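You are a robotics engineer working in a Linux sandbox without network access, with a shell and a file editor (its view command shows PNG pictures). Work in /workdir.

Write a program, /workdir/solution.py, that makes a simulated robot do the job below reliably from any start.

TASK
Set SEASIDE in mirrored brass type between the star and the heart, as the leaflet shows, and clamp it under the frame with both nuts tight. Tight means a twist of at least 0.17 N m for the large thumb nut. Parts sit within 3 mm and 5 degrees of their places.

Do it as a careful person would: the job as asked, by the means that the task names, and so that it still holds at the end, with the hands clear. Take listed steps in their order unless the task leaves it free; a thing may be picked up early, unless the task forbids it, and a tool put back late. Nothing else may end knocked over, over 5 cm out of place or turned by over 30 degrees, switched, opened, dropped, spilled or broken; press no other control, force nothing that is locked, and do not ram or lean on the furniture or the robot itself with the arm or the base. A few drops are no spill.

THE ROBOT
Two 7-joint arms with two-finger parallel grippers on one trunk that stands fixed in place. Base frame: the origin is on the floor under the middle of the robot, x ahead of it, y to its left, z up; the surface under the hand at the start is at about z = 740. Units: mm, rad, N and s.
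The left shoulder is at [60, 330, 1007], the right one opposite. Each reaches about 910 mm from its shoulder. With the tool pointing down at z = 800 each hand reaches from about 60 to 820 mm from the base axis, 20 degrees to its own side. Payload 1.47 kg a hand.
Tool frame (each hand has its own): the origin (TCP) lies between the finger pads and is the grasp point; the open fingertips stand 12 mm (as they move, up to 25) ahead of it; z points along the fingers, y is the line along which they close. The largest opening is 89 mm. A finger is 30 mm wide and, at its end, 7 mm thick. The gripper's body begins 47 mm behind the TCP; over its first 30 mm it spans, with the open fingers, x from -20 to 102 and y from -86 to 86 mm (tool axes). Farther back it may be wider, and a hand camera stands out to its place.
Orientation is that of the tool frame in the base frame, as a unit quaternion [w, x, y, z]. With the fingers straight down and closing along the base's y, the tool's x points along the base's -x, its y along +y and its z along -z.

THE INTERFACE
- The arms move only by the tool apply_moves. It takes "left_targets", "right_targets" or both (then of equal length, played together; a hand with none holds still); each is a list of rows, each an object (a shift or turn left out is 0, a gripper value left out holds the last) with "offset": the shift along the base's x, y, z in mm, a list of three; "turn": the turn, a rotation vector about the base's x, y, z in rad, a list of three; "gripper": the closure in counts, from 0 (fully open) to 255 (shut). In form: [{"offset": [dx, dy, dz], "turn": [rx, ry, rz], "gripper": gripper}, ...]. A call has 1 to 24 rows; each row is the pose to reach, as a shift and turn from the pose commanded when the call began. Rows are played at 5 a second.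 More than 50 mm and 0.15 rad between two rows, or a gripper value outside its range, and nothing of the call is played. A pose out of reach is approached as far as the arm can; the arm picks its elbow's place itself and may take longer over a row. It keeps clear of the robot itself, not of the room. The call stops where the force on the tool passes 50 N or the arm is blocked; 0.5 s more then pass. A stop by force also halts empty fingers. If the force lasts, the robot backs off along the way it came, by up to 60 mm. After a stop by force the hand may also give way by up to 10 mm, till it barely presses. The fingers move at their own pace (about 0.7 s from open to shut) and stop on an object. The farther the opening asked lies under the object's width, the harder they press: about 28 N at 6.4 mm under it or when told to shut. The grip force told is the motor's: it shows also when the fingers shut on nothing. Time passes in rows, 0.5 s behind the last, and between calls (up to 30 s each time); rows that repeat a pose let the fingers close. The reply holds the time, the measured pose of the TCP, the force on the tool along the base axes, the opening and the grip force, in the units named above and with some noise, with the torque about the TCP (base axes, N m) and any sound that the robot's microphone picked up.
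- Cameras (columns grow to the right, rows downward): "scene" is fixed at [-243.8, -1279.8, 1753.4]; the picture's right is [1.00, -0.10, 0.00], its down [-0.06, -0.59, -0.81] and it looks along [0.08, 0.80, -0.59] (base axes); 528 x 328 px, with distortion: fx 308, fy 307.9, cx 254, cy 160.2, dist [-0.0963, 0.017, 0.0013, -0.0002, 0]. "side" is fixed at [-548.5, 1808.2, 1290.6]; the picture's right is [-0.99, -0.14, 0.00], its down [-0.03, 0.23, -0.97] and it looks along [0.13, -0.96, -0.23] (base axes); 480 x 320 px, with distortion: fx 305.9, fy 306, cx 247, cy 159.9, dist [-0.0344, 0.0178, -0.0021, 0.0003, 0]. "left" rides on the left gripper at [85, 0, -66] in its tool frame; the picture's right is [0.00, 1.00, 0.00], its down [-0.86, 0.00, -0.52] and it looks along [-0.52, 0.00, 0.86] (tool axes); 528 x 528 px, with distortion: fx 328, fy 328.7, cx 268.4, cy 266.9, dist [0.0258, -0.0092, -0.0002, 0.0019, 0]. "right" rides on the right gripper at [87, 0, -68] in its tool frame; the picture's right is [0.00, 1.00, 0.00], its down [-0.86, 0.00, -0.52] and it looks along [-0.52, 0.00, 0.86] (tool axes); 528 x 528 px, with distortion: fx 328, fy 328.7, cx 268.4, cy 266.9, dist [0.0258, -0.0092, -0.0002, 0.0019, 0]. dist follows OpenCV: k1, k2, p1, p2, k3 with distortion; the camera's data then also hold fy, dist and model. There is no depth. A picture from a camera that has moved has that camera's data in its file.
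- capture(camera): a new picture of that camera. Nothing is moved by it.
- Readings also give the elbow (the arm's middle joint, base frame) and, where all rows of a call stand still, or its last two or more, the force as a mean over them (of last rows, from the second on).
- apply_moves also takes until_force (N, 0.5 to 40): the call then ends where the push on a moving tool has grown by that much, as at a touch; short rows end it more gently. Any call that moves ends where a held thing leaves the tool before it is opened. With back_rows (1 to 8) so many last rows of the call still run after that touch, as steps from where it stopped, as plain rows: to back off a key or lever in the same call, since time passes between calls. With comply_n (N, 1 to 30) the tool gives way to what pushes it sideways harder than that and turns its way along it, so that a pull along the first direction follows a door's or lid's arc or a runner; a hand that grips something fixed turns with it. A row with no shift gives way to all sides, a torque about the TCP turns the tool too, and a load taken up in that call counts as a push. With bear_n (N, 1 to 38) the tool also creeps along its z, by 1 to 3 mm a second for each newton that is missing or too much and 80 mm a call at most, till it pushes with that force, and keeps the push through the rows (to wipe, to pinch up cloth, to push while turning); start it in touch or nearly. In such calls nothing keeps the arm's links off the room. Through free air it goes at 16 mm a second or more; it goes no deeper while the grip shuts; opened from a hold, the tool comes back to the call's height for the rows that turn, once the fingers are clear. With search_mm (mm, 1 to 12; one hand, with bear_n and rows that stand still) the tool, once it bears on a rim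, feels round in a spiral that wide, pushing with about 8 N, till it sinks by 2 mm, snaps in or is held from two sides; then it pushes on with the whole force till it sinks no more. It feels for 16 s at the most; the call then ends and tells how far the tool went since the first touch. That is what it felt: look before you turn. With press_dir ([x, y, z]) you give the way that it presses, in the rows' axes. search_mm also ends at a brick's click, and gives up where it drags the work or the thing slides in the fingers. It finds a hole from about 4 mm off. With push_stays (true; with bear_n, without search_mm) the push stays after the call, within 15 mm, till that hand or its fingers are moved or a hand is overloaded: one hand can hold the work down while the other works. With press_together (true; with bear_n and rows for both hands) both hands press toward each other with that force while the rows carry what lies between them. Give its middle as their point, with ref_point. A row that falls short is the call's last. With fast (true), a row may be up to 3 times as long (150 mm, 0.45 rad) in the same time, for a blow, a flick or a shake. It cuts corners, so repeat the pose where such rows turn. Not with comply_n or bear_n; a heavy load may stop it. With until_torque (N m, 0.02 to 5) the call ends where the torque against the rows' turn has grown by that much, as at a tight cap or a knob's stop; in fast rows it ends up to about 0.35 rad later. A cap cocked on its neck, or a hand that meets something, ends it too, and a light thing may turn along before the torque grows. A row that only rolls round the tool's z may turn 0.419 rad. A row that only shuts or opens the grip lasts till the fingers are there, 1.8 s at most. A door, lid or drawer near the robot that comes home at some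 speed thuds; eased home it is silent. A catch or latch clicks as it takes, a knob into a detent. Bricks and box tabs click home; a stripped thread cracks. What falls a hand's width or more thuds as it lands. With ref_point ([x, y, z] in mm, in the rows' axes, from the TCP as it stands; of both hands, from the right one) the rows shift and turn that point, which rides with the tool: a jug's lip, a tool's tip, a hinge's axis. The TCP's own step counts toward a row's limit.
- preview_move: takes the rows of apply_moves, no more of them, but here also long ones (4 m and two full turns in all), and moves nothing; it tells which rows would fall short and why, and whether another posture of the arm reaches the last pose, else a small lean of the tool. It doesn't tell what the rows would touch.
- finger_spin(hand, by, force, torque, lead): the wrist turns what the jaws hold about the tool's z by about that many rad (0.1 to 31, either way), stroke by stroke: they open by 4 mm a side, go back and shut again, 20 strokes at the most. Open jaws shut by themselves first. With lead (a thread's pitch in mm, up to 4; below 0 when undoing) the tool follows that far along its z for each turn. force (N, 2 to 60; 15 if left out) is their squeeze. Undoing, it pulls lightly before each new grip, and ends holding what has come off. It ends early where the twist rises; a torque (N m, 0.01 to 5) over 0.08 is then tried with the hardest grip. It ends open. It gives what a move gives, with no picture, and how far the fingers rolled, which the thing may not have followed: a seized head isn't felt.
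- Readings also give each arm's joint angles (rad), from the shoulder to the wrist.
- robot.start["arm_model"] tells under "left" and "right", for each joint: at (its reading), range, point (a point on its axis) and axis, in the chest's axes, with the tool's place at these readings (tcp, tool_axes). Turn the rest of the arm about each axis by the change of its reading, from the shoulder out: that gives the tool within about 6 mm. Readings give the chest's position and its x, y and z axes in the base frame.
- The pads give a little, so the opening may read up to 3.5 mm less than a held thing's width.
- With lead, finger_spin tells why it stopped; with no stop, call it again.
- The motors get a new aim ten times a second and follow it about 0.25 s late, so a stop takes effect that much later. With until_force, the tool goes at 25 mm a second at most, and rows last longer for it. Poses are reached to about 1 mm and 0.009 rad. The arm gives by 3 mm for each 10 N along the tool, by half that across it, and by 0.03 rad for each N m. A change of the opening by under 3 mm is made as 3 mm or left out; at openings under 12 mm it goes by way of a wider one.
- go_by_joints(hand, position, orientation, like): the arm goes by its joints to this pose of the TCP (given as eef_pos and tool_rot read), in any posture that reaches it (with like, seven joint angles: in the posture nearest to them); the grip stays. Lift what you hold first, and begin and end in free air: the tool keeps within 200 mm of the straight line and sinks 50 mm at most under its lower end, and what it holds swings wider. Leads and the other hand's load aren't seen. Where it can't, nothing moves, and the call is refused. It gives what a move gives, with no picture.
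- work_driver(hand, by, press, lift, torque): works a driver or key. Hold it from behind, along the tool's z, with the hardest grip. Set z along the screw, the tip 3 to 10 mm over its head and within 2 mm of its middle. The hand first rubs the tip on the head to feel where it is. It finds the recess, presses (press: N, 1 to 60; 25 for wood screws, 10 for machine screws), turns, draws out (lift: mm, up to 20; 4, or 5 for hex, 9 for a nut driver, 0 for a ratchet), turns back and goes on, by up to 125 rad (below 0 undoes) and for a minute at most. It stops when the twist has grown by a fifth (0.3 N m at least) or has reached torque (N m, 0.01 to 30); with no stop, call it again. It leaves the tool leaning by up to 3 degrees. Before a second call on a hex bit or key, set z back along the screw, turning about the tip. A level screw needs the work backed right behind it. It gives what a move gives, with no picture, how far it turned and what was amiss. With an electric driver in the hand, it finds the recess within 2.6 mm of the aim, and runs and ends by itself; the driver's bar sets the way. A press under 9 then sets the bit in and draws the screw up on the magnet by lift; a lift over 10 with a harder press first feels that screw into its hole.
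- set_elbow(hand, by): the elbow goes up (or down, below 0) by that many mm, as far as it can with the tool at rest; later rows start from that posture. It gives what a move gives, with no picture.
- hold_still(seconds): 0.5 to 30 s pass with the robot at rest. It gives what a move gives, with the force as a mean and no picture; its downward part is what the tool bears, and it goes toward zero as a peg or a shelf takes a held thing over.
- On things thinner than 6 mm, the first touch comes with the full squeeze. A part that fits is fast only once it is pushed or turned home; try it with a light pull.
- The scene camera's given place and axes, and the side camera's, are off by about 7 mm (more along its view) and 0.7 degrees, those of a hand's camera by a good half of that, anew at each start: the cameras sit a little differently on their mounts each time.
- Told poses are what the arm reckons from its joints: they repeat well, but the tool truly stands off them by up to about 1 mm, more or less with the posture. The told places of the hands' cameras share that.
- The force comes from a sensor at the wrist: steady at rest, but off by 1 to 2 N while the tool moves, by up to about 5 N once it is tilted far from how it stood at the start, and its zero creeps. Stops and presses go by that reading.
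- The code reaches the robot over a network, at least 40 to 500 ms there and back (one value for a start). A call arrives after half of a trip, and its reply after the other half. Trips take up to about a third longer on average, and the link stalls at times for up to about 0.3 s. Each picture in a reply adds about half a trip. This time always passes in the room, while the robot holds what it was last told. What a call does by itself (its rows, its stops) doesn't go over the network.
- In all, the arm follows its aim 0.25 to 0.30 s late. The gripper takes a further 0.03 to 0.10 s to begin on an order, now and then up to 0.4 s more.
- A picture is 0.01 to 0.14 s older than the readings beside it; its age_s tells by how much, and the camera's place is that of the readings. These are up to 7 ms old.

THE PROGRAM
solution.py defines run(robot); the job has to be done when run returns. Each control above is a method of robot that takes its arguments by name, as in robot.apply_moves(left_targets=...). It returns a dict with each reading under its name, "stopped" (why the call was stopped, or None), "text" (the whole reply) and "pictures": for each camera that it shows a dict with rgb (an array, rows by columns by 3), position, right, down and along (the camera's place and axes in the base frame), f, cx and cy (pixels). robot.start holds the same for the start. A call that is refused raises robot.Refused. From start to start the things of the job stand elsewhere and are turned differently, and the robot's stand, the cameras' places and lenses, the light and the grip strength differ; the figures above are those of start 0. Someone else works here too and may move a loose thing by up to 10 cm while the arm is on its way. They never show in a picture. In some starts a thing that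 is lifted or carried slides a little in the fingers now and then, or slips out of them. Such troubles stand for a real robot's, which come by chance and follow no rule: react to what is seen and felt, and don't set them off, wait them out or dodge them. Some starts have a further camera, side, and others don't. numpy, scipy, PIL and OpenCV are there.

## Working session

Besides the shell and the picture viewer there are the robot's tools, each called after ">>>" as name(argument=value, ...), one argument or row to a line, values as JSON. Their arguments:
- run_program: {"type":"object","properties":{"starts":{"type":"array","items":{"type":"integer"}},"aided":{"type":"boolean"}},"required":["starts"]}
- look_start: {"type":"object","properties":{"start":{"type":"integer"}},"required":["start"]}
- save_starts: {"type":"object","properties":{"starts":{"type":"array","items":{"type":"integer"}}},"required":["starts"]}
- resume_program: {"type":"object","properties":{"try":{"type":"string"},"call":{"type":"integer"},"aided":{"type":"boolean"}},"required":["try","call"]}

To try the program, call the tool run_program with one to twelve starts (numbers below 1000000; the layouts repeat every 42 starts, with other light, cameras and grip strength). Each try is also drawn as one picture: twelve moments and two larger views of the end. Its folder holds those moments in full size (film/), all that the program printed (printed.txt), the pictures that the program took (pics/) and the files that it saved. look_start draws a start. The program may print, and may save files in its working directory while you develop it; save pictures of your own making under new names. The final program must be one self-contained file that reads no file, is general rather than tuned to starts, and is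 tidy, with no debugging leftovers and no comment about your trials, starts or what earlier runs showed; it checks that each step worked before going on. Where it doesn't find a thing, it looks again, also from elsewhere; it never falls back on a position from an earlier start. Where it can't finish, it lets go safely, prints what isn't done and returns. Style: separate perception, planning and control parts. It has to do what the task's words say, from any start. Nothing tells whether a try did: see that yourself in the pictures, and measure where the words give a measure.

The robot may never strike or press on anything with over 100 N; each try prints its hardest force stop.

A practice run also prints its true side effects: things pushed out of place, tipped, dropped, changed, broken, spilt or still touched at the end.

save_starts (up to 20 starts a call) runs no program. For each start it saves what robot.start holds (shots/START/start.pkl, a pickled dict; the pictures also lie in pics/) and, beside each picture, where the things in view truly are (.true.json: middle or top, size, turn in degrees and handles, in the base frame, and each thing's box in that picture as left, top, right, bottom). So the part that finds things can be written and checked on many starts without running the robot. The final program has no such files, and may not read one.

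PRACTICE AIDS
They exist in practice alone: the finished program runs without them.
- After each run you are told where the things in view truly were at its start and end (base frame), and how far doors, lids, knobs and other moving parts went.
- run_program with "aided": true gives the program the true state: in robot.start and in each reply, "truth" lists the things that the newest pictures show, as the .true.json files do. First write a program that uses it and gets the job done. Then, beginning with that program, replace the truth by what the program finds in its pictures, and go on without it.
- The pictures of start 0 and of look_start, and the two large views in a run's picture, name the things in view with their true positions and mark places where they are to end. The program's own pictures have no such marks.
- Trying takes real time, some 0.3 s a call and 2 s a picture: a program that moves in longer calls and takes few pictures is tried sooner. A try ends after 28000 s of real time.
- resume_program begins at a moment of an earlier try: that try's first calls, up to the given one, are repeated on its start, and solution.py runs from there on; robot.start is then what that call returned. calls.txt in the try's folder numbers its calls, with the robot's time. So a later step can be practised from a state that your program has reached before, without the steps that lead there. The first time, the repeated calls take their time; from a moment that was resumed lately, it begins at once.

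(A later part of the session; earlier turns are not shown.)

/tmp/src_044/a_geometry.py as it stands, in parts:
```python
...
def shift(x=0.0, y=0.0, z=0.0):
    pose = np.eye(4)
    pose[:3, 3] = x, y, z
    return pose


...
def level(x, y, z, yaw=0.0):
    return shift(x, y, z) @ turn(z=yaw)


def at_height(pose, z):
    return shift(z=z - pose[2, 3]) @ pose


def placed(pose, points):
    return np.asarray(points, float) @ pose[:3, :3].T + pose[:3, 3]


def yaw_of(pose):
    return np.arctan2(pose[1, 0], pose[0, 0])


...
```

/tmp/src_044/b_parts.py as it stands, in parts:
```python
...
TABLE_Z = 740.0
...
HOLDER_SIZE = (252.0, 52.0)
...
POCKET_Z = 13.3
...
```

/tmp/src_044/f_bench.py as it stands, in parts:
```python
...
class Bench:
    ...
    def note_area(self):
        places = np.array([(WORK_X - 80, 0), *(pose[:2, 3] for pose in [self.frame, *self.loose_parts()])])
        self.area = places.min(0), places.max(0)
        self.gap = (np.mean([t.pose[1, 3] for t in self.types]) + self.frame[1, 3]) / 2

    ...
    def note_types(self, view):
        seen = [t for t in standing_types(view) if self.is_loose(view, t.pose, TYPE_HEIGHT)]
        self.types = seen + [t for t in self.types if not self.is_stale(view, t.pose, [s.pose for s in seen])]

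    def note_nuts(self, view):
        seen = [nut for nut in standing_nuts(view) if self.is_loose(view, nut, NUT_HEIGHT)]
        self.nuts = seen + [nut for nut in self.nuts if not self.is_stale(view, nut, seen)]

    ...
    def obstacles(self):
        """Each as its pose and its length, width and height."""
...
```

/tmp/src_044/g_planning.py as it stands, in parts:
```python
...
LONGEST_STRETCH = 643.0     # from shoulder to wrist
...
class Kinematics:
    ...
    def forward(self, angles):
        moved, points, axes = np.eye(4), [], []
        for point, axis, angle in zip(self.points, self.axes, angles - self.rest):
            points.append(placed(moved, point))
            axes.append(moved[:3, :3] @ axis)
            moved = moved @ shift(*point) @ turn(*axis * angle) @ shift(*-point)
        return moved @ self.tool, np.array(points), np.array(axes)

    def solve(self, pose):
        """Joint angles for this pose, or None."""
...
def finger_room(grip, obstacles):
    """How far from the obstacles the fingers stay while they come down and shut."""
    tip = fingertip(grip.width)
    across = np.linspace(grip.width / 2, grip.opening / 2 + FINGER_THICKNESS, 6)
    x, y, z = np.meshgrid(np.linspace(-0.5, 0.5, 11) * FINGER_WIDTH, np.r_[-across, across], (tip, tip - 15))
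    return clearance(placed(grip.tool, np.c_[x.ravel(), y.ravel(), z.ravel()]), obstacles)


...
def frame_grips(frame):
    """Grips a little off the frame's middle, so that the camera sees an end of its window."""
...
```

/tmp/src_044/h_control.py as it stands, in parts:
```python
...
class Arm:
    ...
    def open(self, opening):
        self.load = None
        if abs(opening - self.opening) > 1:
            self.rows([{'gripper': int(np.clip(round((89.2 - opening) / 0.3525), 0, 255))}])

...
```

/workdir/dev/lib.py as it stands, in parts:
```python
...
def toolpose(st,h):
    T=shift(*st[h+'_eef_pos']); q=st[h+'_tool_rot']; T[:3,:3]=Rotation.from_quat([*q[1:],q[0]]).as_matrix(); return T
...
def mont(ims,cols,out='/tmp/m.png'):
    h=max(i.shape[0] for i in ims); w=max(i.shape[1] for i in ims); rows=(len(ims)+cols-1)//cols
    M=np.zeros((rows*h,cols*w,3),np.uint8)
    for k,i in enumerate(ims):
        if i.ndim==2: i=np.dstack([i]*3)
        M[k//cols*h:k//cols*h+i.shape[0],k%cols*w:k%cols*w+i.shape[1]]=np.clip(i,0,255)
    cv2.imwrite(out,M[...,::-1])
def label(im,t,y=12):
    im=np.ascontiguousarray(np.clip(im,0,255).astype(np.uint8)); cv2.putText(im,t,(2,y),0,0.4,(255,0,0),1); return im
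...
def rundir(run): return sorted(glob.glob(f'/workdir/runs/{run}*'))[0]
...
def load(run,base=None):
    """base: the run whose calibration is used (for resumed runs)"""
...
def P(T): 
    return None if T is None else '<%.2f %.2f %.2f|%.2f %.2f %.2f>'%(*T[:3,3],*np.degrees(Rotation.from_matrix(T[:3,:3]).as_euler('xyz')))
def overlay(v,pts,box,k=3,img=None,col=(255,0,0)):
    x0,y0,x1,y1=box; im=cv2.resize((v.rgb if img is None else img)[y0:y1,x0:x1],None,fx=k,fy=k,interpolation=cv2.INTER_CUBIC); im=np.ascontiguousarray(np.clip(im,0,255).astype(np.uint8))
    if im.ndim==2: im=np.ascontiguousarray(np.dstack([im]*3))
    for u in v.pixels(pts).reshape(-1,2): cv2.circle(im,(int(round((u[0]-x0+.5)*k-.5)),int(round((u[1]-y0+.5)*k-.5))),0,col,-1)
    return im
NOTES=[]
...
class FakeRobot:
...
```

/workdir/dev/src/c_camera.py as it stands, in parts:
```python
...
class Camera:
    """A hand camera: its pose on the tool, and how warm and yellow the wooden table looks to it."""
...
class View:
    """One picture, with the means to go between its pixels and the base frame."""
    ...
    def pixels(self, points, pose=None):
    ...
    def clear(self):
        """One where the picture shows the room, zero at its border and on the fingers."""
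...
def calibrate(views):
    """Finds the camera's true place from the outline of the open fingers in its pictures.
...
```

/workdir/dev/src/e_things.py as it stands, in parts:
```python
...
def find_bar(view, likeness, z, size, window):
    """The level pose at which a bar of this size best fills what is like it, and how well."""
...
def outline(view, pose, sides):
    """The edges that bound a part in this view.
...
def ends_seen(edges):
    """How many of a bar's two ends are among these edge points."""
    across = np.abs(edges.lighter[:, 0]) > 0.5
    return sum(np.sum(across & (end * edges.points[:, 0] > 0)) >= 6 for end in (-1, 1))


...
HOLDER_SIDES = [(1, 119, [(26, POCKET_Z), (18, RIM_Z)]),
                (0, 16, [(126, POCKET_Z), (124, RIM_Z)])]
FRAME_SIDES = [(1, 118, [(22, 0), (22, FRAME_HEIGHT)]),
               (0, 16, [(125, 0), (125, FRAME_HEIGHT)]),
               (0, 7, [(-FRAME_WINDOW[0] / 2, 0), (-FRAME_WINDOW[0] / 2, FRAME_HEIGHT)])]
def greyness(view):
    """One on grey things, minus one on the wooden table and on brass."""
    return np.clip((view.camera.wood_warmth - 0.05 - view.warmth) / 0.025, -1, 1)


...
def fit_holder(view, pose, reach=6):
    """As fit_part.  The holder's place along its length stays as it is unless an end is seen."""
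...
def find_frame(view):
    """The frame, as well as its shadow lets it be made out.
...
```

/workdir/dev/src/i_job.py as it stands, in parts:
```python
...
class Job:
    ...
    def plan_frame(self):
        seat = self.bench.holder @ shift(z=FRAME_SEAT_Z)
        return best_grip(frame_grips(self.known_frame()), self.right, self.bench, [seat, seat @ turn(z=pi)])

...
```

```bash
cd /workdir/dev; ls ../runs/047_start351/pics | grep png | sort -n | head -30 | tr '\n' ' '; cat > /tmp/b.py <<'E'
from lib import *
import os
d='/workdir/runs/047_start351/pics/'
fs=sorted(glob.glob(d+'*_left.png')+glob.glob(d+'*_right.png'),key=lambda s:int(os.path.basename(s).split('_')[0]))
ims=[label(cv2.resize(cv2.imread(f)[...,::-1],(400,400),interpolation=cv2.INTER_AREA),os.path.basename(f)) for f in fs[2:14]]
mont(ims,4)
E
./py /tmp/b.py; cat src/g_planning.py
```

```text
000_left.png 000_right.png 000_scene.png 000_side.png 005_right.png 009_right.png 014_left.png 018_left.png 022_left.png 026_left.png 030_left.png 033_left.png 037_left.png 041_left.png 045_left.png 049_left.png 053_left.png 057_left.png 060_left.png 064_left.png 069_left.png 073_left.png 077_left.png 081_left.png 085_left.png 089_left.png 092_left.png 096_left.png 099_left.png 103_left.png 

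# ======================================================================================
# Planning
# ======================================================================================

SAFE_Z = 857.0          # TCP height from which the empty hand may travel by its joints
CARRY_Z = 790.0         # height of the underside of a carried part
LONGEST_STRETCH = 643.0     # from shoulder to wrist
LOOK_RAY = np.array([-np.sin(0.15), 0, np.cos(0.15)])   # tool axes; clear of the fingers
FINGER_WIDTH = 32.0
FINGER_THICKNESS = 9.0
HAND_CORNERS = [(104, -30, -47), (104, 30, -47), (115, 0, -67), (0, -86, -47), (0, 86, -47)]


class Kinematics:
    """Tells whether, and with which joint angles, an arm reaches a pose with its elbow up."""

    def __init__(self, start, side):
        model = start['arm_model'][side]
        chest = np.array(start['chest position'])
        self.sign = 1 if side == 'left' else -1
        self.rest = np.array(model['at'])
        self.limits = np.array(model['range']).T + [[0.08], [-0.08]]
        self.points = np.array(model['point']) + chest
        self.axes = np.array(model['axis']) / norm(model['axis'], axis=1, keepdims=True)
        self.tool = shift(*(model['tcp'] + chest))
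        self.tool[:3, :3] = Rotation.from_matrix(np.array(model['tool_axes']).T).as_matrix()
        self.shoulder = self.points[1]

    def bearing(self, pose):
        return np.arctan2(*(pose[:3, 3] - self.shoulder)[1::-1])

    def roll(self, pose):
        """About the angle of the last joint."""
        return wrap(self.sign * (yaw_of(pose @ DOWN) - self.bearing(pose)) - pi)

    def forward(self, angles):
        moved, points, axes = np.eye(4), [], []
        for point, axis, angle in zip(self.points, self.axes, angles - self.rest):
            points.append(placed(moved, point))
            axes.append(moved[:3, :3] @ axis)
            moved = moved @ shift(*point) @ turn(*axis * angle) @ shift(*-point)
        return moved @ self.tool, np.array(points), np.array(axes)

    def solve(self, pose):
        """Joint angles for this pose, or None."""
        angles = np.array([-self.sign * self.bearing(pose), 0.3, 0, 1.3, 0, 1.0, self.roll(pose)])
        for _ in range(40):
            reached, points, axes = self.forward(angles)
            error = np.r_[pose[:3, 3] - reached[:3, 3], 300 * turn_between(reached, pose)]
            if norm(error) < 0.5:
                in_range = np.all((angles > self.limits[0]) & (angles < self.limits[1]))
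                return angles if in_range and norm(points[5] - self.shoulder) < LONGEST_STRETCH else None
            jacobian = np.vstack([np.cross(axes, reached[:3, 3] - points).T, 300 * axes.T])
            jacobian[:, 2] = 0
            step = jacobian.T @ np.linalg.solve(jacobian @ jacobian.T + 25 * np.eye(6), error)
            angles = angles + step / max(1, np.abs(step).max() / 0.3)
        return None

    def reaches(self, *poses):
        return all(self.solve(pose) is not None for pose in poses)

    def slides(self, start, goal):
        """Whether the wrist stays within its range on a straight way without a turn."""
        rolls = self.roll(start), self.roll(goal)
        return np.abs(rolls).max() < self.limits[1, -1] - 0.1 and np.ptp(rolls) < pi

    def swing(self, start, goal):
        """The turn about the vertical from start to goal that keeps the wrist within its range."""
        direct = wrap(yaw_of(goal) - yaw_of(start))
        if abs(direct) < 0.1:
            return direct
        return self.sign * (self.roll(goal) - self.roll(start)) + self.bearing(goal) - self.bearing(start)


def straight_path(start, goal, swing, step, angle_step):
    """Evenly spaced poses that lead from start to goal, turning by swing about the vertical."""
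    way = goal[:3, 3] - start[:3, 3]
    tilt = turn_between(start, turn(z=-swing) @ goal)
    count = int(max(norm(way) / step, (abs(swing) + norm(tilt)) / angle_step)) + 1
    path = []
    for share in np.arange(1, count + 1) / count:
        pose = turn(z=share * swing) @ turn(*share * tilt) @ start
        pose[:3, 3] = start[:3, 3] + share * way
        path.append(pose)
    return path


def attitude(yaw, lean=0.0):
    """A downward tool, turned about the vertical and leant about the line its fingers close along."""
    return turn(z=yaw) @ turn(y=lean) @ DOWN


def looking_at(point, tool, camera):
    """The tool, shifted at its height till its camera looks nearly straight down on the point."""
    eye = placed(tool, camera.mount[:3, 3])
    ray = tool[:3, :3] @ LOOK_RAY
    seen = eye + ray * (point[2] - eye[2]) / ray[2]
    return shift(*(point - seen)) @ tool


def grip_pose(x, tip_z, yaw, lean, width):
    """A grip in the part's frame, by the place of the middle of the fingertips and their lowest corner."""
    lowest = FINGER_WIDTH / 2 * abs(np.sin(lean))
    return shift(x, 0, tip_z + lowest) @ attitude(yaw, lean) @ shift(z=-fingertip(width))


def clearance(points, obstacles):
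    """Least horizontal distance of the points from those obstacles that reach up to them."""
    least, lowest = np.inf, points[:, 2].min()
    for pose, size in obstacles:
        if pose[2, 3] + size[2] > lowest - 1.2:
            outside = np.abs((points - pose[:3, 3]) @ pose[:3, :2]) - size[:2] / 2
            least = min(least, norm(np.maximum(outside, 0), axis=-1).min())
    return least


def finger_room(grip, obstacles):
    """How far from the obstacles the fingers stay while they come down and shut."""
    tip = fingertip(grip.width)
    across = np.linspace(grip.width / 2, grip.opening / 2 + FINGER_THICKNESS, 6)
    x, y, z = np.meshgrid(np.linspace(-0.5, 0.5, 11) * FINGER_WIDTH, np.r_[-across, across], (tip, tip - 15))
    return clearance(placed(grip.tool, np.c_[x.ravel(), y.ravel(), z.ravel()]), obstacles)


def overhang(tool, back):
    """How far the hand's body passes a wall that rises from x = back and leans away like the leaflet."""
    corners = placed(tool, HAND_CORNERS)
    return max(0.0, np.max(corners[:, 0] - back - 0.5 * (corners[:, 2] - TABLE_Z)))


@dataclass
class Grip:
    """A way to take a part."""
    part: np.ndarray        # where the part is
    hold: np.ndarray        # the tool in the part's frame
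    width: float
    opening: float
    cost: float
    leeway: float = 2.5         # how far short of their height the fingers may meet the floor
    excess: float = 2.5         # how much wider the part may turn out to be
    goal: np.ndarray = None     # where the part is to go

    @property
    def tool(self):
        return self.part @ self.hold

    @property
    def hover(self):
        return at_height(self.tool, SAFE_Z)

    def viewpoint(self, height, camera):
        """Where the hovering hand's camera looks down on the top of a part of this height."""
        return looking_at(placed(self.part, (0, 0, height)), self.hover, camera)


def best_grip(grips, arm, bench, goals):
    """The cheapest grip that has room and is within reach, also at one of the part's goals; or None."""
    kinematics = arm.kinematics
    obstacles = bench.obstacles()
    rated = []
    for grip in grips:
        room = finger_room(grip, [other for other in obstacles if 1e-6 < apart(other[0], grip.part) < 200])
        if room < 1.5:
            continue
        detour = min(2.0, 0.05 * apart(arm.aim, grip.tool)) + min(2.0, norm(turn_between(arm.aim, grip.tool)))
        failures = sum(are_near(grip.tool, tool, 6, 0.1) for tool in bench.failed_grips)
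        cost = grip.cost + 2 * max(0, 6 - room) + overhang(grip.tool, bench.area[1][0] + 55) + detour + 20 * failures
        rated += [(cost + 2 * abs(kinematics.swing(grip.tool, goal @ grip.hold)), replace(grip, goal=goal))
                  for goal in goals]
    for cost, grip in sorted(rated, key=lambda pair: pair[0]):
        if kinematics.reaches(grip.hover, grip.tool, grip.goal @ grip.hold):
            return replace(grip, cost=cost)
    return None


def setting_grips(found):
    """Grips that set a type beside its neighbour: the fingers stand out toward the empty pockets."""
    flips = (0, pi) if found.glyph in HALF_TURN_GLYPHS else (0,)
    return [Grip(found.pose @ turn(z=flip), grip_pose(7 + 0.2 * abs(lean), 10, yaw, radians(lean), TYPE_BODY),
                 TYPE_BODY, opening, 2 * abs(lean) + 30 - opening)
            for flip in flips for yaw in (0, pi) for lean in (0, -4, 4, -8, 8) for opening in (30, 25)]


def fetching_grips(found):
    """Grips that only bring a type to where it is easier to take."""
    return [Grip(found.pose, turn(z=yaw) @ grip_pose(x, 9, 0, radians(lean), TYPE_BODY),
                 TYPE_BODY, opening, abs(lean) + abs(x) + 30 - opening)
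            for yaw in np.arange(4) * pi / 2 for x in (0, -8, 8, -14, 14)
            for lean in (0, -7, 7, -14, 14, -21, 21, -28, 28) for opening in (30, 24)]


def holder_grips(holder):
    return [Grip(holder, grip_pose(x, 3.5, yaw, radians(lean), HOLDER_SIZE[1]), HOLDER_SIZE[1], 72,
                 2 * abs(lean) + 0.3 * abs(x))
            for yaw in (0, pi) for x in (0, -25, 25, -50, 50, -75, 75) for lean in (0, -7, 7, -14, 14)]


def frame_grips(frame):
    """Grips a little off the frame's middle, so that the camera sees an end of its window."""
    width = FRAME_SIZE[1]
    return [Grip(frame @ turn(z=flip), grip_pose(-x, tip_z, 0, radians(lean), width), width, opening,
                 3 * abs(lean) + 0.3 * abs(x - 15) + 5 * (tip_z + 5) + 0.5 * (74 - opening), leeway=4 - tip_z)
            for flip in (0, pi) for x in (15, 28, 41) for tip_z in (-5, 1)
            for lean in (0, -5, 5, -10, 10) for opening in (74, 60)]


HOOK_OPENING = 30


def hooking_way(holder, frame, kinematics):
    """The tool's first and last pose to draw a frame off the holder, by one finger in its window."""
    offset = placed(inv(level(*frame[:2, 3], 0, yaw_of(frame))), holder[:3, 3])[1]
    away = level(*frame[:2, 3], TABLE_Z, yaw_of(frame) + (pi if offset > 0 else 0))
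    ways = [[away @ shift(y=finger + HOOK_OPENING / 2) @ grip_pose(0, 2.5, yaw, 0, HOOK_OPENING)
             for finger in (8, max(30, 84 - abs(offset)))] for yaw in (0, pi)]
    return min(ways, key=lambda way: abs(kinematics.roll(way[0])))


# A nut is held by the top of its head alone, so that the turning fingers pass over the types.
NUT_HOLD = grip_pose(0, NUT_HEIGHT - 7, 0, 0, NUT_WIDTH)
NUT_OPENING = 37


def nut_grips(nut):
    return [Grip(nut @ turn(z=yaw), NUT_HOLD, NUT_WIDTH, NUT_OPENING, 0)
            for yaw in radians(np.arange(0, 360, 30))]


def grabbing_grips(point, floor_z):
    """Grips on a part that lies there in any way, as low as the things under it allow."""
    heights = [floor_z, *(TABLE_Z + z - 1.5 for z in (POCKET_Z, RIM_Z, NUT_SEAT_Z, POCKET_Z + TYPE_HEIGHT, STUD_Z))]
    return [Grip(level(*point[:2], z, yaw), grip_pose(x, 3, 0, radians(lean), 16), 16, opening,
                 2 * (z - floor_z) + abs(x) + abs(lean) + 0.5 * (50 - opening), leeway=12, excess=22)
            for z in heights for yaw in radians(np.arange(0, 360, 30))
            for x, lean in ((0, 0), (-9, 0), (9, 0), (-15, 0), (15, 0), (0, -18)) for opening in (50, 40)]


STEEPEST_LEAN = radians(75)


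def righting_grips(under, tilt, shape):
    """Grips that have the camera on the side of a lying part's top, so that the hand can lean far over."""
    x = 7 if tilt > radians(150) else 12.5
    return [Grip(under @ turn(z=yaw), grip_pose(x, 2, pi, 0, shape.width), shape.width, shape.width + 16,
                 100 * abs(yaw), excess=9) for yaw in (0, -0.12, 0.12, -0.24, 0.24)]


def likeliest_offset(misses, play):
    """Where to try next for a hole with this much play, after these tries have missed it."""
    spots = play * sheet(10, 10, 0.33).reshape(-1, 3)
    chance = (1 + (norm(spots, axis=1) / play) ** 2) ** -2
    for miss in misses:
        chance[np.abs(spots - miss)[:, :2].max(1) < play] *= 0.1
    goes_in = np.abs(spots[:, None] - spots).max(-1) < 0.8 * play
    return spots[np.argmax(goes_in @ chance)]


def free_spot(bench, arm):
    """A place on the bare table, on the arm's side of the holder, to put a small part down.

    It is turned so that the hand has room and reach to lean toward its -x.
    """
    sign = arm.kinematics.sign
    spots = [level(WORK_X - 50, sign * y, TABLE_Z, sign * radians(-120)) for y in (195, 255, 315)]

    def room(spot):
        under_hand = placed(spot, sheet(180, 60, 10).reshape(-1, 3) - (60, 0, 0))
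        return min(20, clearance(under_hand, bench.obstacles()))

    return max(spots, key=room)
```

View /tmp/m.png

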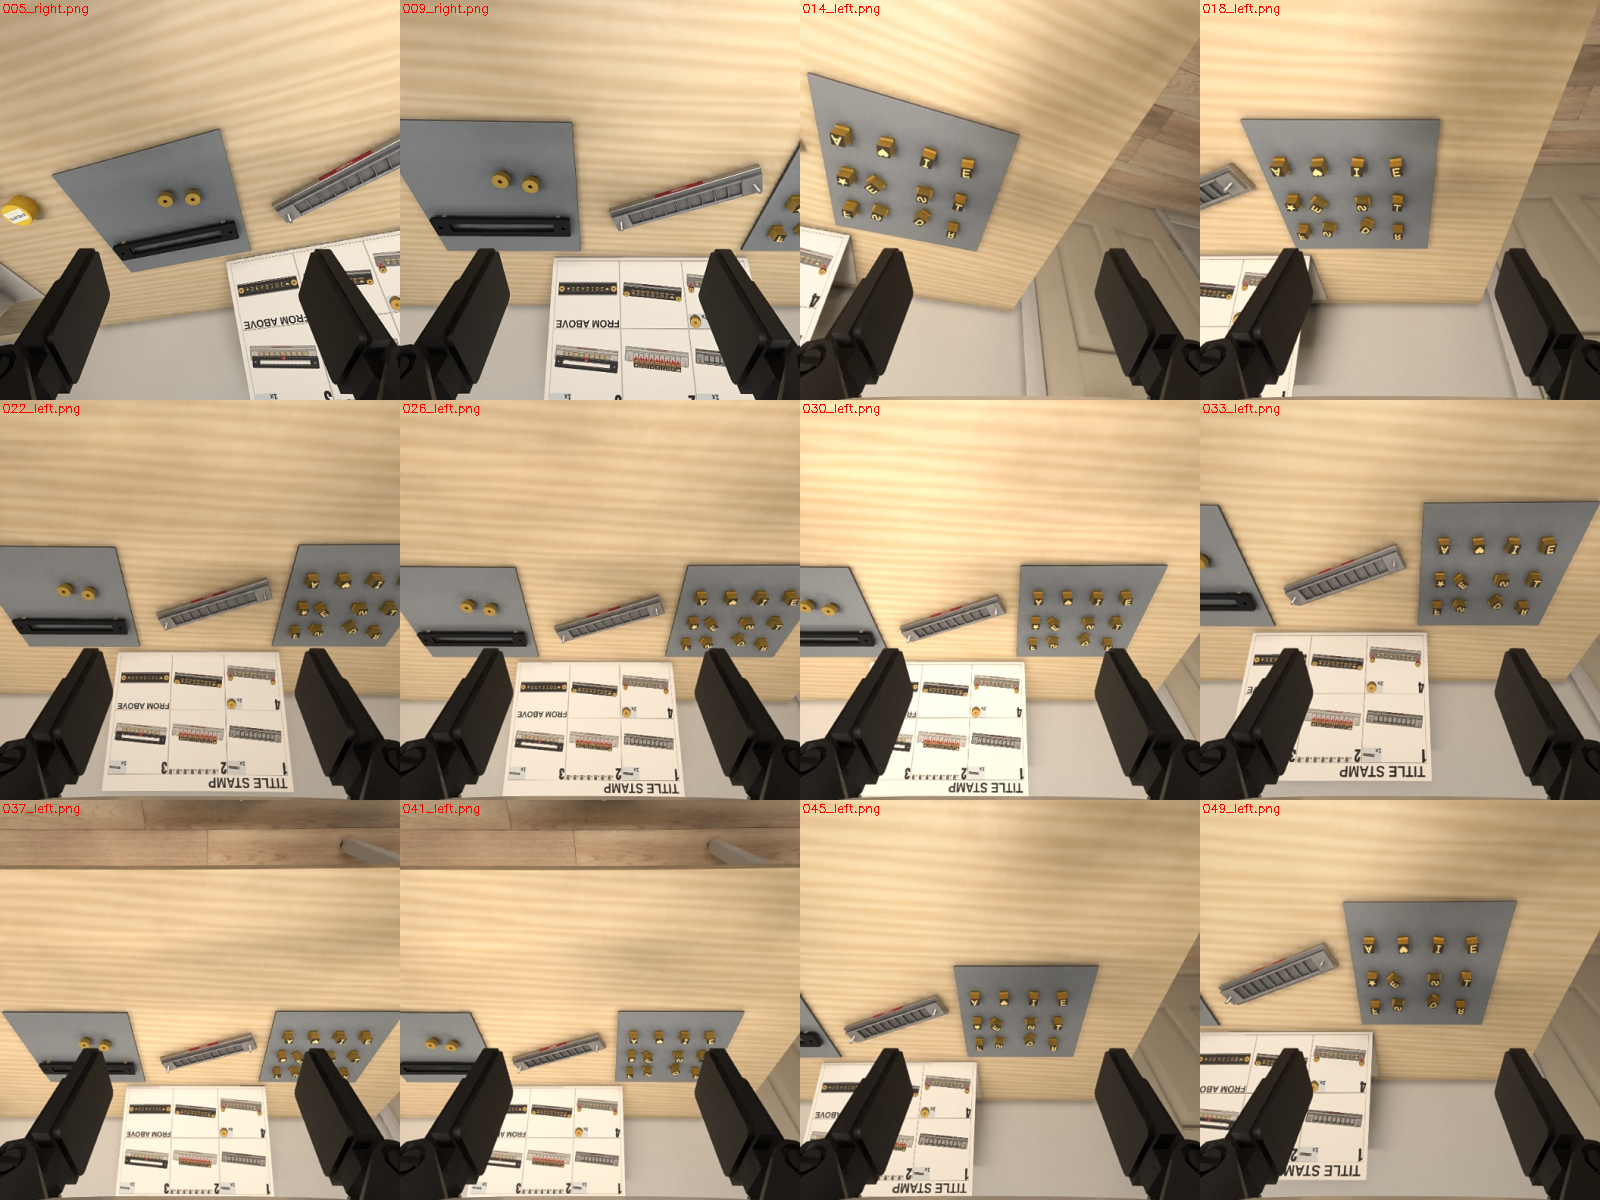

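>>> save_starts(
  starts=[351,352],
)

```text
shots/351: start.pkl, pics/000_scene.true.json, pics/000_right.true.json, pics/000_left.true.json, pics/000_side.true.json
shots/352: start.pkl, pics/000_scene.true.json, pics/000_right.true.json, pics/000_left.true.json, pics/000_side.true.json
```

```bash
cd /workdir; ls shots | sort -n | tr '\n' ' '; ls shots/351 shots/351/pics; ls dev; df -h /workdir /tmp | tail -2
```

```text
0 1 2 3 4 5 6 7 8 9 10 11 12 13 14 15 16 17 18 19 20 21 22 23 24 25 26 27 28 29 30 31 32 33 34 35 36 37 38 39 40 41 42 43 351 352 shots/351:
pics
start.pkl

shots/351/pics:
000_left.json
000_left.png
000_left.true.json
000_right.json
000_right.png
000_right.true.json
000_scene.json
000_scene.png
000_scene.true.json
000_side.json
000_side.png
000_side.true.json
ang.py
base.py
build.sh
cal1.pkl
cal1.py
cal2.pkl
cal3.pkl
cal4.pkl
e1.py
e2.py
e3.py
e4.py
e5.py
e6.py
e7.py
ed.py
end.py
faults.py
glyphs.pkl
hf.py
last.py
lib.py
mont.py
plan_all.py
py
rec.py
resume.sh
sm.sh
src
t1.py
t10.py
t11.py
t12.py
t13.py
t14.py
t15.py
t16.py
t17.py
t18.py
t19.py
t2.py
t20.py
t21.py
t22.py
t23.py
t24.py
t25.py
t26.py
t27.py
t28.py
t29.py
t3.py
t4.py
t5.py
t6.py
t7.py
t8.py
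t9.py
tr.sh
vis.py
/dev/vda        252G   13G   70G  15% /
/dev/vda        252G   13G   70G  15% /
```

```bash
cd /workdir/dev; cat plan_all.py; cat >> lib.py <<'E'
import json,os
def start_of(n): return pickle.load(open(f'/workdir/shots/{n}/start.pkl','rb'))
def truth_of(n):
    T={}
    for f in glob.glob(f'/workdir/shots/{n}/pics/*.true.json'):
        j=json.load(open(f)); j=j if isinstance(j,list) else j.get('things',j)
        for t in j: T[(t['name'],tuple(t.get('centre',())))]=t
    return list(T.values())
def load_pics(run,upto=10**9,opening=89.0):
    """views of an unaided run, from its pictures alone (opening assumed)"""
    d=rundir(run); st=start_of(int(d.split('start')[-1])); V={}; cal={'left':[],'right':[]}
    C={h:Camera(st['pictures'][h],toolpose(st,h)) for h in cal}
    for f in sorted(glob.glob(d+'/pics/*_left.json')+glob.glob(d+'/pics/*_right.json'),key=lambda s:int(os.path.basename(s).split('_')[0])):
        n,h=os.path.basename(f)[:-5].split('_'); n=int(n)
        if n==0 or n>upto: continue
        j=json.load(open(f)); pose=shift(*j['position']); pose[:3,:3]=Rotation.from_matrix(np.column_stack([j['right'],j['down'],j['along']])).as_matrix()
        j['rgb']=cv2.imread(f[:-4]+'png')[...,::-1]
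        v=View(j,C[h],pose@inv(C[h].told_mount),opening); v.n=n; v.side=h; V[n]=v
        if len(cal[h])<2: cal[h].append(v)
    for h in cal: calibrate(cal[h])
    return V
E
cat > /tmp/b.py <<'E'
from lib import *
V=load_pics('047_start351',100)
ims=[]
for n,v in V.items():
    score,pose=find_bar(v,greyness(v),TABLE_Z+POCKET_Z,HOLDER_SIZE,window=(192,30))
    p,share,e=fit_holder(v,pose@shift(z=-POCKET_Z))
    print(n,v.side,'%.2f'%score,P(pose),P(p),'%.2f'%share,ends_seen(e),'wood %.3f'%v.camera.wood_warmth)
    if n in (22,26,33,49):
        c=v.pixels(np.array([713,-123,750.])).astype(int); b=(max(0,c[0]-100),c[1]-60,max(0,c[0]-100)+200,c[1]+60)
        pts=placed(p,outline(v,p,HOLDER_SIDES).points)
        ims+=[overlay(v,pts,b,2),overlay(v,pts,b,2,(greyness(v)+1)*127),overlay(v,pts,b,2,(v.rgb[...,0]-v.rgb[...,2])*2)]
mont(ims,3)
E
./py /tmp/b.py; python3 -c "
import json;print(json.dumps(json.load(open('/workdir/shots/351/pics/000_scene.true.json')))[:700])"
```

```text
from lib import *
import json
class R: Refused=RuntimeError
def truth(s):
    T={}
    for f in glob.glob(f'/workdir/shots/{s}/pics/*.true.json'):
        d=json.load(open(f)); L=[v for v in d.values() if isinstance(v,list)][0]
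        for t in L: T[(t['name'],tuple(t['centre']))]=t
    return list(T.values())
if __name__=='__main__':
  for s in range(int(sys.argv[1]),int(sys.argv[2])):
    r=R(); r.start=pickle.load(open(f'/workdir/shots/{s}/start.pkl','rb'))
    job=Job(r); b=job.bench; H=None
    for t in truth(s):
        n=t['name']; c=t['centre']; yaw=radians(t.get('yaw',0))
        if n.endswith(' type'): b.types.append(Type(gname(n),level(c[0],c[1],BOARD_Z,yaw),1))
        if n=='clamp frame': b.frame=level(c[0],c[1],c[2]-3,yaw)
        if 'thumb nut' in n: b.nuts.append(level(c[0],c[1],BOARD_Z))
        if n=='type holder': H=level(c[0],c[1],TABLE_Z,yaw)
    if H is None or b.frame is None or len(b.nuts)<2: print(s,'incomplete',H is None,b.frame is None,len(b.nuts),len(b.types)); 
    if b.frame is None: continue
    b.note_area(); out=[]
    T0,N0=list(b.types),list(b.nuts)
    if H is not None:
        b.holder=H; gap=(np.mean([t.pose[1, 3] for t in b.types]) + b.frame[1, 3]) / 2
        goals = [level(WORK_X, 0, TABLE_Z, yaw) for yaw in (pi / 2, -pi / 2)]
        drawn_out = level(WORK_X, gap, TABLE_Z, yaw_of(H))
        for arm in (job.left,job.right):
            g=best_grip([g for g in holder_grips(H) if arm.kinematics.slides(g.tool, drawn_out @ g.hold)],arm,b,goals)
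            out.append('h%s'%('-' if g is None else '%.0f'%g.cost))
    for yaw in (pi/2,-pi/2):
        b.types,b.nuts=list(T0),list(N0); b.filled=0; b.framed=False; b.screwed=set()
        b.holder=level(400,0,740,yaw); out.append('|')
        for p in range(9):
            if not any(t.glyph==ROW[p] for t in b.types): out.append('?'); b.filled=p+1; continue
            g=job.plan_type(p); f=''
            if g is not None and not b.on_holder(g.goal):
                b.forget(g.part); b.types.append(Type(ROW[p],g.goal,1)); g=job.plan_type(p); f='f'
            if g is None or not b.on_holder(g.goal): out.append('FAIL%d'%p); continue
            out.append(f+'%.0f'%g.cost); b.forget(g.part); b.filled=p+1
        g=job.plan_frame(); out.append('FAILframe' if g is None else 'F%.0f'%g.cost); b.framed=True
        for e in (-1,1):
            if not b.nuts: continue
            g=job.plan_nut(e); out.append('FAILnut' if g is None else 'N%.0f'%g.cost)
            if g: b.forget(g.part); b.screwed.add(e)
    print(s,*out,flush=True)
5 right 0.63 <712.50 -122.50 753.30|0.00 0.00 111.00> <713.73 -124.89 740.00|0.00 0.00 112.57> 0.99 1 wood 0.109
9 right 0.89 <712.50 -125.00 753.30|0.00 0.00 111.00> <714.16 -124.35 740.00|0.00 0.00 112.50> 0.99 2 wood 0.109
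14 left 0.66 <702.50 282.50 753.30|0.00 0.00 0.00> <706.59 283.71 740.00|0.00 0.00 0.20> 0.62 1 wood 0.110
18 left 0.67 <702.50 282.50 753.30|0.00 0.00 0.00> <707.02 284.44 740.00|0.00 0.00 0.19> 0.61 1 wood 0.110
22 left 0.60 <710.00 -125.00 753.30|0.00 0.00 111.00> <710.56 -121.64 740.00|0.00 0.00 112.52> 1.00 2 wood 0.110
26 left 0.58 <702.50 -330.00 753.30|0.00 0.00 0.00> <692.15 -323.77 740.00|0.00 0.00 -0.14> 0.50 1 wood 0.110
30 left 0.66 <592.50 177.50 753.30|0.00 0.00 90.00> <588.10 177.06 740.00|0.00 0.00 90.27> 0.50 1 wood 0.110
33 left 0.67 <595.00 157.50 753.30|0.00 0.00 90.00> <590.98 156.44 740.00|0.00 0.00 90.18> 0.50 1 wood 0.110
37 left 0.66 <590.00 157.50 753.30|0.00 0.00 90.00> <583.31 153.80 740.00|0.00 0.00 90.17> 0.50 1 wood 0.110
41 left 0.66 <590.00 177.50 753.30|0.00 0.00 90.00> <583.51 176.82 740.00|0.00 0.00 90.07> 0.50 1 wood 0.110
45 left 0.66 <592.50 180.00 753.30|0.00 0.00 90.00> <587.40 181.15 740.00|0.00 0.00 90.09> 0.50 1 wood 0.110
49 left 0.66 <595.00 180.00 753.30|0.00 0.00 90.00> <591.52 181.23 740.00|0.00 0.00 90.25> 0.50 1 wood 0.110
53 left 0.66 <590.00 172.50 753.30|0.00 0.00 90.00> <583.80 181.05 740.00|0.00 0.00 90.04> 0.50 1 wood 0.110
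57 left 0.61 <712.50 -122.50 753.30|0.00 0.00 111.00> <712.80 -120.67 740.00|0.00 0.00 112.68> 1.00 1 wood 0.110
60 left 0.67 <697.50 282.50 753.30|0.00 0.00 0.00> <688.14 284.47 740.00|0.00 0.00 0.19> 0.67 1 wood 0.110
64 left 0.66 <595.00 182.50 753.30|0.00 0.00 90.00> <591.69 183.59 740.00|0.00 0.00 90.28> 0.50 1 wood 0.110
69 left 0.68 <695.00 282.50 753.30|0.00 0.00 0.00> <683.55 284.87 740.00|0.00 0.00 0.24> 0.71 1 wood 0.110
73 left 0.61 <715.00 282.50 753.30|0.00 0.00 0.00> <714.28 283.47 740.00|0.00 0.00 0.17> 0.58 1 wood 0.110
77 left 0.70 <697.50 285.00 753.30|0.00 0.00 0.00> <688.27 287.58 740.00|0.00 0.00 0.17> 0.60 1 wood 0.110
81 left 0.67 <705.00 285.00 753.30|0.00 0.00 0.00> <709.31 286.41 740.00|0.00 0.00 0.23> 0.60 1 wood 0.110
85 left 0.73 <695.00 285.00 753.30|0.00 0.00 0.00> <684.79 287.73 740.00|0.00 0.00 0.07> 0.62 1 wood 0.110
89 left 0.69 <715.00 285.00 753.30|0.00 0.00 0.00> <714.00 285.96 740.00|0.00 0.00 0.15> 0.65 1 wood 0.110
92 left 0.61 <710.00 -125.00 753.30|0.00 0.00 111.00> <710.35 -121.39 740.00|0.00 0.00 112.47> 1.00 2 wood 0.110
96 left 0.59 <702.50 -330.00 753.30|0.00 0.00 0.00> <692.03 -324.26 740.00|0.00 0.00 -0.19> 0.50 1 wood 0.110
99 left 0.66 <592.50 177.50 753.30|0.00 0.00 90.00> <587.43 177.00 740.00|0.00 0.00 89.96> 0.50 1 wood 0.110
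{"time_s": 0.0, "things": [{"name": "type holder", "centre": [713.0, -123.0, 760.0], "size": [252.0, 52.0, 40.0], "yaw": -68.0, "tilt": 0, "foot_top_z": [740.0, 780.0], "box": [103, 137, 127, 176]}, {"name": "star type", "centre": [712.0, 68.0, 760.0], "size": [18.0, 26.0, 25.0], "yaw": -90.0, "tilt": 0, "foot_top_z": [747.0, 772.0], "box": [109, 182, 115, 188]}, {"name": "letter s type", "centre": [777.0, 116.0, 760.0], "size": [18.0, 26.0, 25.0], "yaw": -12.0, "tilt": 0, "foot_top_z": [747.0, 772.0], "box": [95, 193, 101, 199]}, {"name": "letter e type", "centre": [640.0, 248.0, 760.0], "size": [18.0, 26.0, 25.0], "yaw": -82.0, "tilt": 0, "foot_top_z": [747.0, 772.0], "box": [120, 213, 126
```

View /tmp/m.png

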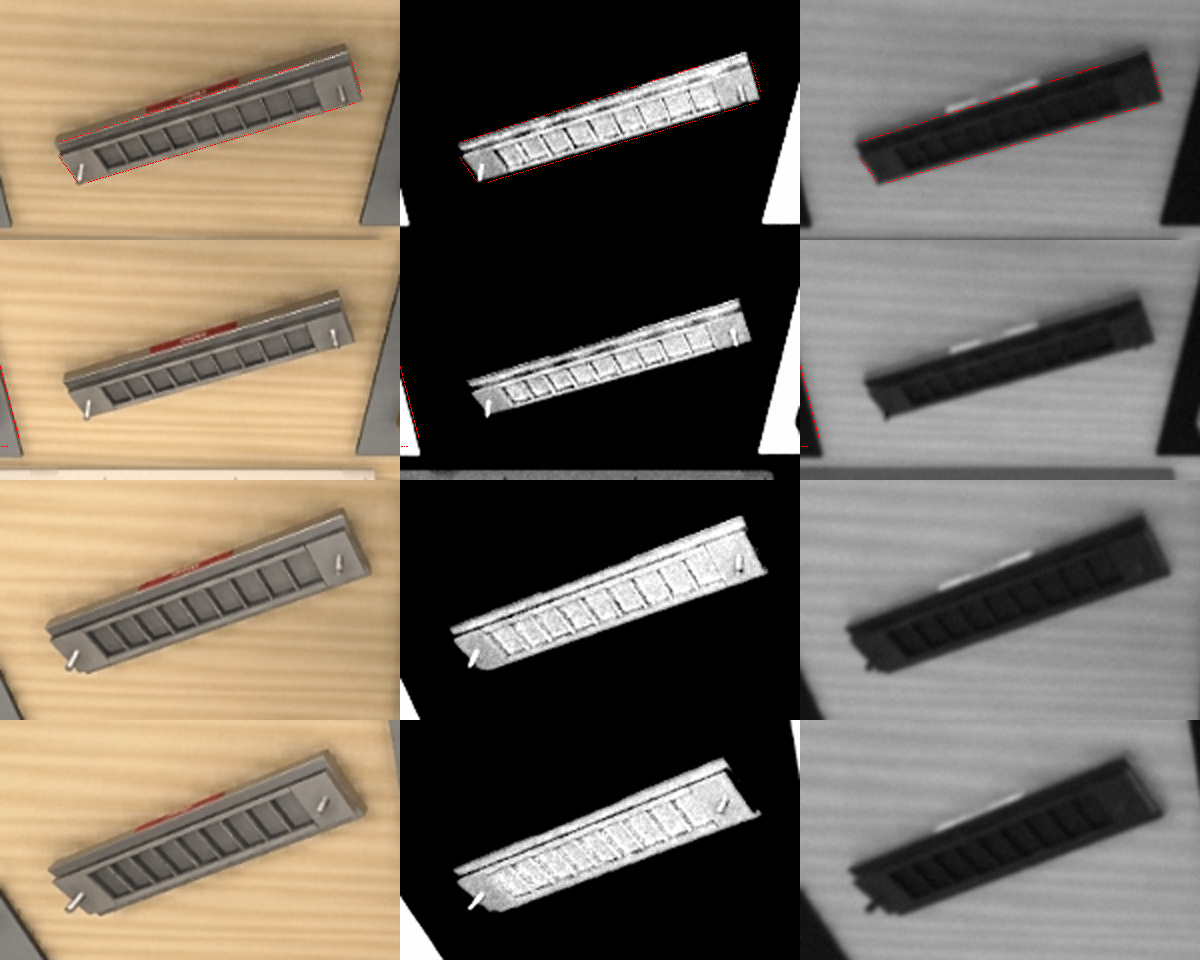

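```bash
cd /workdir/dev; cat > /tmp/b.py <<'E'
from lib import *
for s in (15,351,16,352,0,42,1,43):
    T=truth_of(s); st=start_of(s)
    print(s,[(t['name'][:10],t['centre'][:2],t['yaw']) for t in sorted(T,key=lambda t:t['name']) if t['name'] in('type holder','clamp frame','type board','clamp board','eyelet tin')],st['chest position'])
E
./py /tmp/b.py; ./py plan_all.py 351 353;  ./py plan_all.py 15 17; for r in ../runs/*_start{15,16,225,226,309,310}; do echo $r; done
```

```text
15 [('clamp fram', [768.0, -445.0], -90.0), ('type board', [710.0, 170.0], -90.0), ('type holde', [713.0, -123.0], -68.0)] [-0.1, 0.0, 1007.1]
351 [('clamp fram', [768.0, -445.0], -90.0), ('type holde', [713.0, -123.0], -68.0)] [-0.0, -0.0, 1007.0]
16 [('clamp fram', [764.0, -465.0], -94.0), ('type board', [710.0, 170.0], -90.0), ('type holde', [680.0, -128.0], 4.0)] [-0.1, 0.0, 1007.1]
352 [('clamp boar', [709.0, -461.0], -94.0), ('clamp fram', [763.0, -465.0], -94.0), ('eyelet tin', [615.0, -675.0], -84.0), ('type board', [710.0, 170.0], -90.0), ('type holde', [680.0, -128.0], 4.0)] [-0.1, -0.1, 1006.9]
0 [('clamp fram', [666.0, -290.0], -111.0), ('type board', [610.0, 320.0], -90.0), ('type holde', [599.0, 30.0], 44.0)] [0.0, 0.1, 1007.1]
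42 [('clamp boar', [612.0, -307.0], -91.0), ('clamp fram', [667.0, -290.0], -111.0), ('type board', [610.0, 320.0], -90.0), ('type holde', [599.0, 31.0], 44.0)] [-0.0, 0.0, 1007.0]
1 [('clamp fram', [661.0, -385.0], -66.0), ('type board', [610.0, 220.0], -90.0), ('type holde', [575.0, -133.0], -14.0)] [-0.0, 0.1, 1007.0]
43 [('clamp fram', [661.0, -385.0], -66.0), ('type board', [610.0, 220.0], -90.0), ('type holde', [575.0, -133.0], -14.0)] [-0.0, -0.0, 1007.0]
../runs/021_start15
../runs/024_start15
../runs/021_start16
../runs/039_start225
../runs/039_start226
../runs/*_start309
../runs/*_start310Traceback (most recent call last):
  File "<string>", line 1, in <module>
    import sys; sys.path.insert(0,'.'); exec(open('plan_all.py').read())
                                        ~~~~^^^^^^^^^^^^^^^^^^^^^^^^^^^^
  File "<string>", line 11, in <module>
IndexError: list index out of range
Traceback (most recent call last):
  File "<string>", line 1, in <module>
    import sys; sys.path.insert(0,'.'); exec(open('plan_all.py').read())
                                        ~~~~^^^^^^^^^^^^^^^^^^^^^^^^^^^^
  File "<string>", line 11, in <module>
IndexError: list index out of range
```

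```bash
cd /workdir/dev; cat > /tmp/b.py <<'E'
from lib import *
V=load_pics('047_start352',20)
print(sorted(glob.glob(rundir('047_start352')+'/pics/*_right.png')))
r=FakeRobot(); r.start=start_of(352); job=Job(r); b=job.bench; ims=[]
for n,v in V.items():
    if v.side=='right':
        NOTES.clear(); f=find_frame(v); print(n,P(f),NOTES[-1][2:] if NOTES else None, P(inv(v.camera.told_mount)@v.camera.mount)); b.note_nuts(v)
        ims.append(overlay(v,placed(f,outline(v,f,FRAME_SIDES).points),(0,100,528,400),1) if f is not None else v.rgb)
        if b.frame is None: b.frame=f
    else: b.note_types(v)
mont(ims,2)
b.note_area(); b.types=[]; b.holder=level(401,-6,740,pi/2); b.filled=9
print([P(n) for n in b.nuts])
k=job.right.kinematics
def stretch(pose):
    global LONGEST_STRETCH
    old=LONGEST_STRETCH; LONGEST_STRETCH=700; a=k.solve(pose); LONGEST_STRETCH=old
    return None if a is None else round(norm(k.forward(a)[1][5]-k.shoulder),1)
for F in (b.frame,level(763,-465,753,radians(-94))):
    b.frame=F; g=job.plan_frame(); print(P(F),g and (P(g.hold),g.cost))
    for g in frame_grips(F):
        if g.opening==74 and g.leeway==9: print(P(g.hold),'%.0f'%np.degrees(yaw_of(g.part)),stretch(g.tool),stretch(g.hover),stretch(at_height(g.tool,990)),'%.1f'%finger_room(g,b.obstacles()))
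E
./py /tmp/b.py; grep -h "plan" ../runs/039_start226/trace.txt | tail -8;  grep -h "# [0-9]* frame" ../runs/039_start226/trace.txt
```

```text
['/workdir/runs/047_start352/pics/000_right.png', '/workdir/runs/047_start352/pics/005_right.png', '/workdir/runs/047_start352/pics/008_right.png', '/workdir/runs/047_start352/pics/027_right.png']
5 <765.49 -465.34 753.60|0.00 0.00 86.27> (0.9116641879081726, (0.881578947368421), (0.9), np.int64(2), np.True_) <3.83 -1.67 -0.24|0.13 0.13 -0.12>
8 <766.53 -466.66 752.38|0.00 0.00 86.26> (0.9324159026145935, (0.8736842105263158), (0.8736842105263158), np.int64(2), np.True_) <3.83 -1.67 -0.24|0.13 0.13 -0.12>
['<663.72 -468.10 747.30|0.00 0.00 0.00>', '<668.77 -388.36 747.30|0.00 0.00 0.00>']
<765.49 -465.34 753.60|0.00 0.00 86.27> None
<-15.00 0.00 17.90|180.00 0.00 180.00> 86 None None None 42.1
<-17.00 0.00 19.21|180.00 5.00 180.00> 86 None None None 42.1
<-13.00 0.00 19.21|180.00 -5.00 180.00> 86 641.0 None None 42.1
<-18.98 0.00 20.33|180.00 10.00 180.00> 86 None None None 42.1
<-11.02 0.00 20.33|180.00 -10.00 180.00> 86 639.1 None None 42.1
<-28.00 0.00 17.90|180.00 0.00 180.00> 86 None None None 42.1
<-30.00 0.00 19.21|180.00 5.00 180.00> 86 None None None 42.1
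<-26.00 0.00 19.21|180.00 -5.00 180.00> 86 643.0 None None 42.1
<-31.98 0.00 20.33|180.00 10.00 180.00> 86 None None None 42.1
<-24.02 0.00 20.33|180.00 -10.00 180.00> 86 640.1 None None 42.1
<-41.00 0.00 17.90|180.00 0.00 180.00> 86 None None None 42.3
<-43.00 0.00 19.21|180.00 5.00 180.00> 86 None None None 42.3
<-39.00 0.00 19.21|180.00 -5.00 180.00> 86 None None None 42.2
<-44.98 0.00 20.33|180.00 10.00 180.00> 86 None None None 42.3
<-37.02 0.00 20.33|180.00 -10.00 180.00> 86 641.4 None None 42.1
<-15.00 0.00 17.90|180.00 0.00 180.00> -94 640.5 None None 43.3
<-17.00 0.00 19.21|180.00 5.00 180.00> -94 638.6 None None 43.3
<-13.00 0.00 19.21|180.00 -5.00 180.00> -94 None None None 43.2
<-18.98 0.00 20.33|180.00 10.00 180.00> -94 637.5 None None 43.3
<-11.02 0.00 20.33|180.00 -10.00 180.00> -94 None None None 43.1
<-28.00 0.00 17.90|180.00 0.00 180.00> -94 639.4 None None 44.5
<-30.00 0.00 19.21|180.00 5.00 180.00> -94 637.9 None None 44.4
<-26.00 0.00 19.21|180.00 -5.00 180.00> -94 641.6 None None 44.2
<-31.98 0.00 20.33|180.00 10.00 180.00> -94 637.2 None None 44.0
<-24.02 0.00 20.33|180.00 -10.00 180.00> -94 None None None 44.1
<-41.00 0.00 17.90|180.00 0.00 180.00> -94 638.4 None None 42.3
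<-43.00 0.00 19.21|180.00 5.00 180.00> -94 637.3 None None 42.2
<-39.00 0.00 19.21|180.00 -5.00 180.00> -94 640.3 None None 42.3
<-44.98 0.00 20.33|180.00 10.00 180.00> -94 637.0 None None 42.2
<-37.02 0.00 20.33|180.00 -10.00 180.00> -94 None None None 42.3
<763.00 -465.00 753.00|0.00 0.00 -94.00> ('<-30.00 0.00 19.21|180.00 5.00 180.00>', (22.681929843897805))
<-15.00 0.00 17.90|180.00 0.00 180.00> -94 638.2 None None 40.8
<-17.00 0.00 19.21|180.00 5.00 180.00> -94 636.4 None None 40.8
<-13.00 0.00 19.21|180.00 -5.00 180.00> -94 640.8 None None 40.7
<-18.98 0.00 20.33|180.00 10.00 180.00> -94 635.4 642.0 None 40.8
<-11.02 0.00 20.33|180.00 -10.00 180.00> -94 None None None 40.7
<-28.00 0.00 17.90|180.00 0.00 180.00> -94 637.1 None None 42.1
<-30.00 0.00 19.21|180.00 5.00 180.00> -94 635.7 642.8 None 42.1
<-26.00 0.00 19.21|180.00 -5.00 180.00> -94 639.3 None None 41.9
<-31.98 0.00 20.33|180.00 10.00 180.00> -94 635.1 641.8 None 41.7
<-24.02 0.00 20.33|180.00 -10.00 180.00> -94 642.7 None None 41.7
<-41.00 0.00 17.90|180.00 0.00 180.00> -94 636.2 None None 40.0
<-43.00 0.00 19.21|180.00 5.00 180.00> -94 635.2 642.3 None 40.0
<-39.00 0.00 19.21|180.00 -5.00 180.00> -94 638.0 None None 40.0
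<-44.98 0.00 20.33|180.00 10.00 180.00> -94 635.0 641.7 None 40.0
<-37.02 0.00 20.33|180.00 -10.00 180.00> -94 640.6 None None 40.0
<-15.00 0.00 17.90|180.00 0.00 180.00> 86 641.4 None None 39.5
<-17.00 0.00 19.21|180.00 5.00 180.00> 86 None None None 39.5
<-13.00 0.00 19.21|180.00 -5.00 180.00> 86 638.7 None None 39.5
<-18.98 0.00 20.33|180.00 10.00 180.00> 86 None None None 39.5
<-11.02 0.00 20.33|180.00 -10.00 180.00> 86 636.8 None None 39.5
<-28.00 0.00 17.90|180.00 0.00 180.00> 86 None None None 39.5
<-30.00 0.00 19.21|180.00 5.00 180.00> 86 None None None 39.5
<-26.00 0.00 19.21|180.00 -5.00 180.00> 86 640.2 None None 39.5
<-31.98 0.00 20.33|180.00 10.00 180.00> 86 None None None 39.5
<-24.02 0.00 20.33|180.00 -10.00 180.00> 86 637.9 None None 39.5
<-41.00 0.00 17.90|180.00 0.00 180.00> 86 None None None 39.6
<-43.00 0.00 19.21|180.00 5.00 180.00> 86 None None None 39.6
<-39.00 0.00 19.21|180.00 -5.00 180.00> 86 641.7 None None 39.5
<-44.98 0.00 20.33|180.00 10.00 180.00> 86 None None None 39.6
<-37.02 0.00 20.33|180.00 -10.00 180.00> 86 639.1 None None 39.5
# 206 plan <713.4 53.8 747.3|0.0 0.0 -107.3> <7.0 -0.0 34.5|180.0 0.0 -0.0> 30 9.17
# 209 plan <713.0 53.8 747.3|0.0 0.0 -107.3> <7.0 -0.0 34.5|180.0 0.0 -0.0> 30 8.88
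# 225 plan <764.1 -468.3 753.0|0.0 0.0 -93.9> <-32.0 0.0 20.3|180.0 10.0 180.0> 74 36.78
# 233 plan <762.8 -466.2 755.5|0.0 0.0 -93.7> <-30.0 0.0 19.2|180.0 5.0 180.0> 74 22.65
# 255 plan <662.0 -469.4 747.3|0.0 0.0 -90.0> <-0.0 0.0 38.3|180.0 0.0 180.0> 37 2.09
# 259 plan <663.1 -468.5 747.3|0.0 0.0 -90.0> <-0.0 0.0 38.3|180.0 0.0 180.0> 37 2.00
# 275 plan <667.2 -389.5 747.3|0.0 0.0 -90.0> <-0.0 0.0 38.3|180.0 0.0 180.0> 37 2.00
# 278 plan <668.2 -388.6 747.3|0.0 0.0 -90.0> <-0.0 0.0 38.3|180.0 0.0 180.0> 37 2.00
# 7 frame <762.3 -466.8 755.5|0.0 0.0 86.3> 0.92 0.85 0.85 2 False
# 7 frame <764.1 -468.3 753.0|0.0 0.0 86.1> 0.94 0.79 0.83 2 True
# 229 frame <763.7 -480.3 762.8|0.0 0.0 86.4> 0.76 0.47 0.58 1 True
# 233 frame <762.8 -466.2 755.5|0.0 0.0 86.3> 0.92 0.96 0.95 2 True
```

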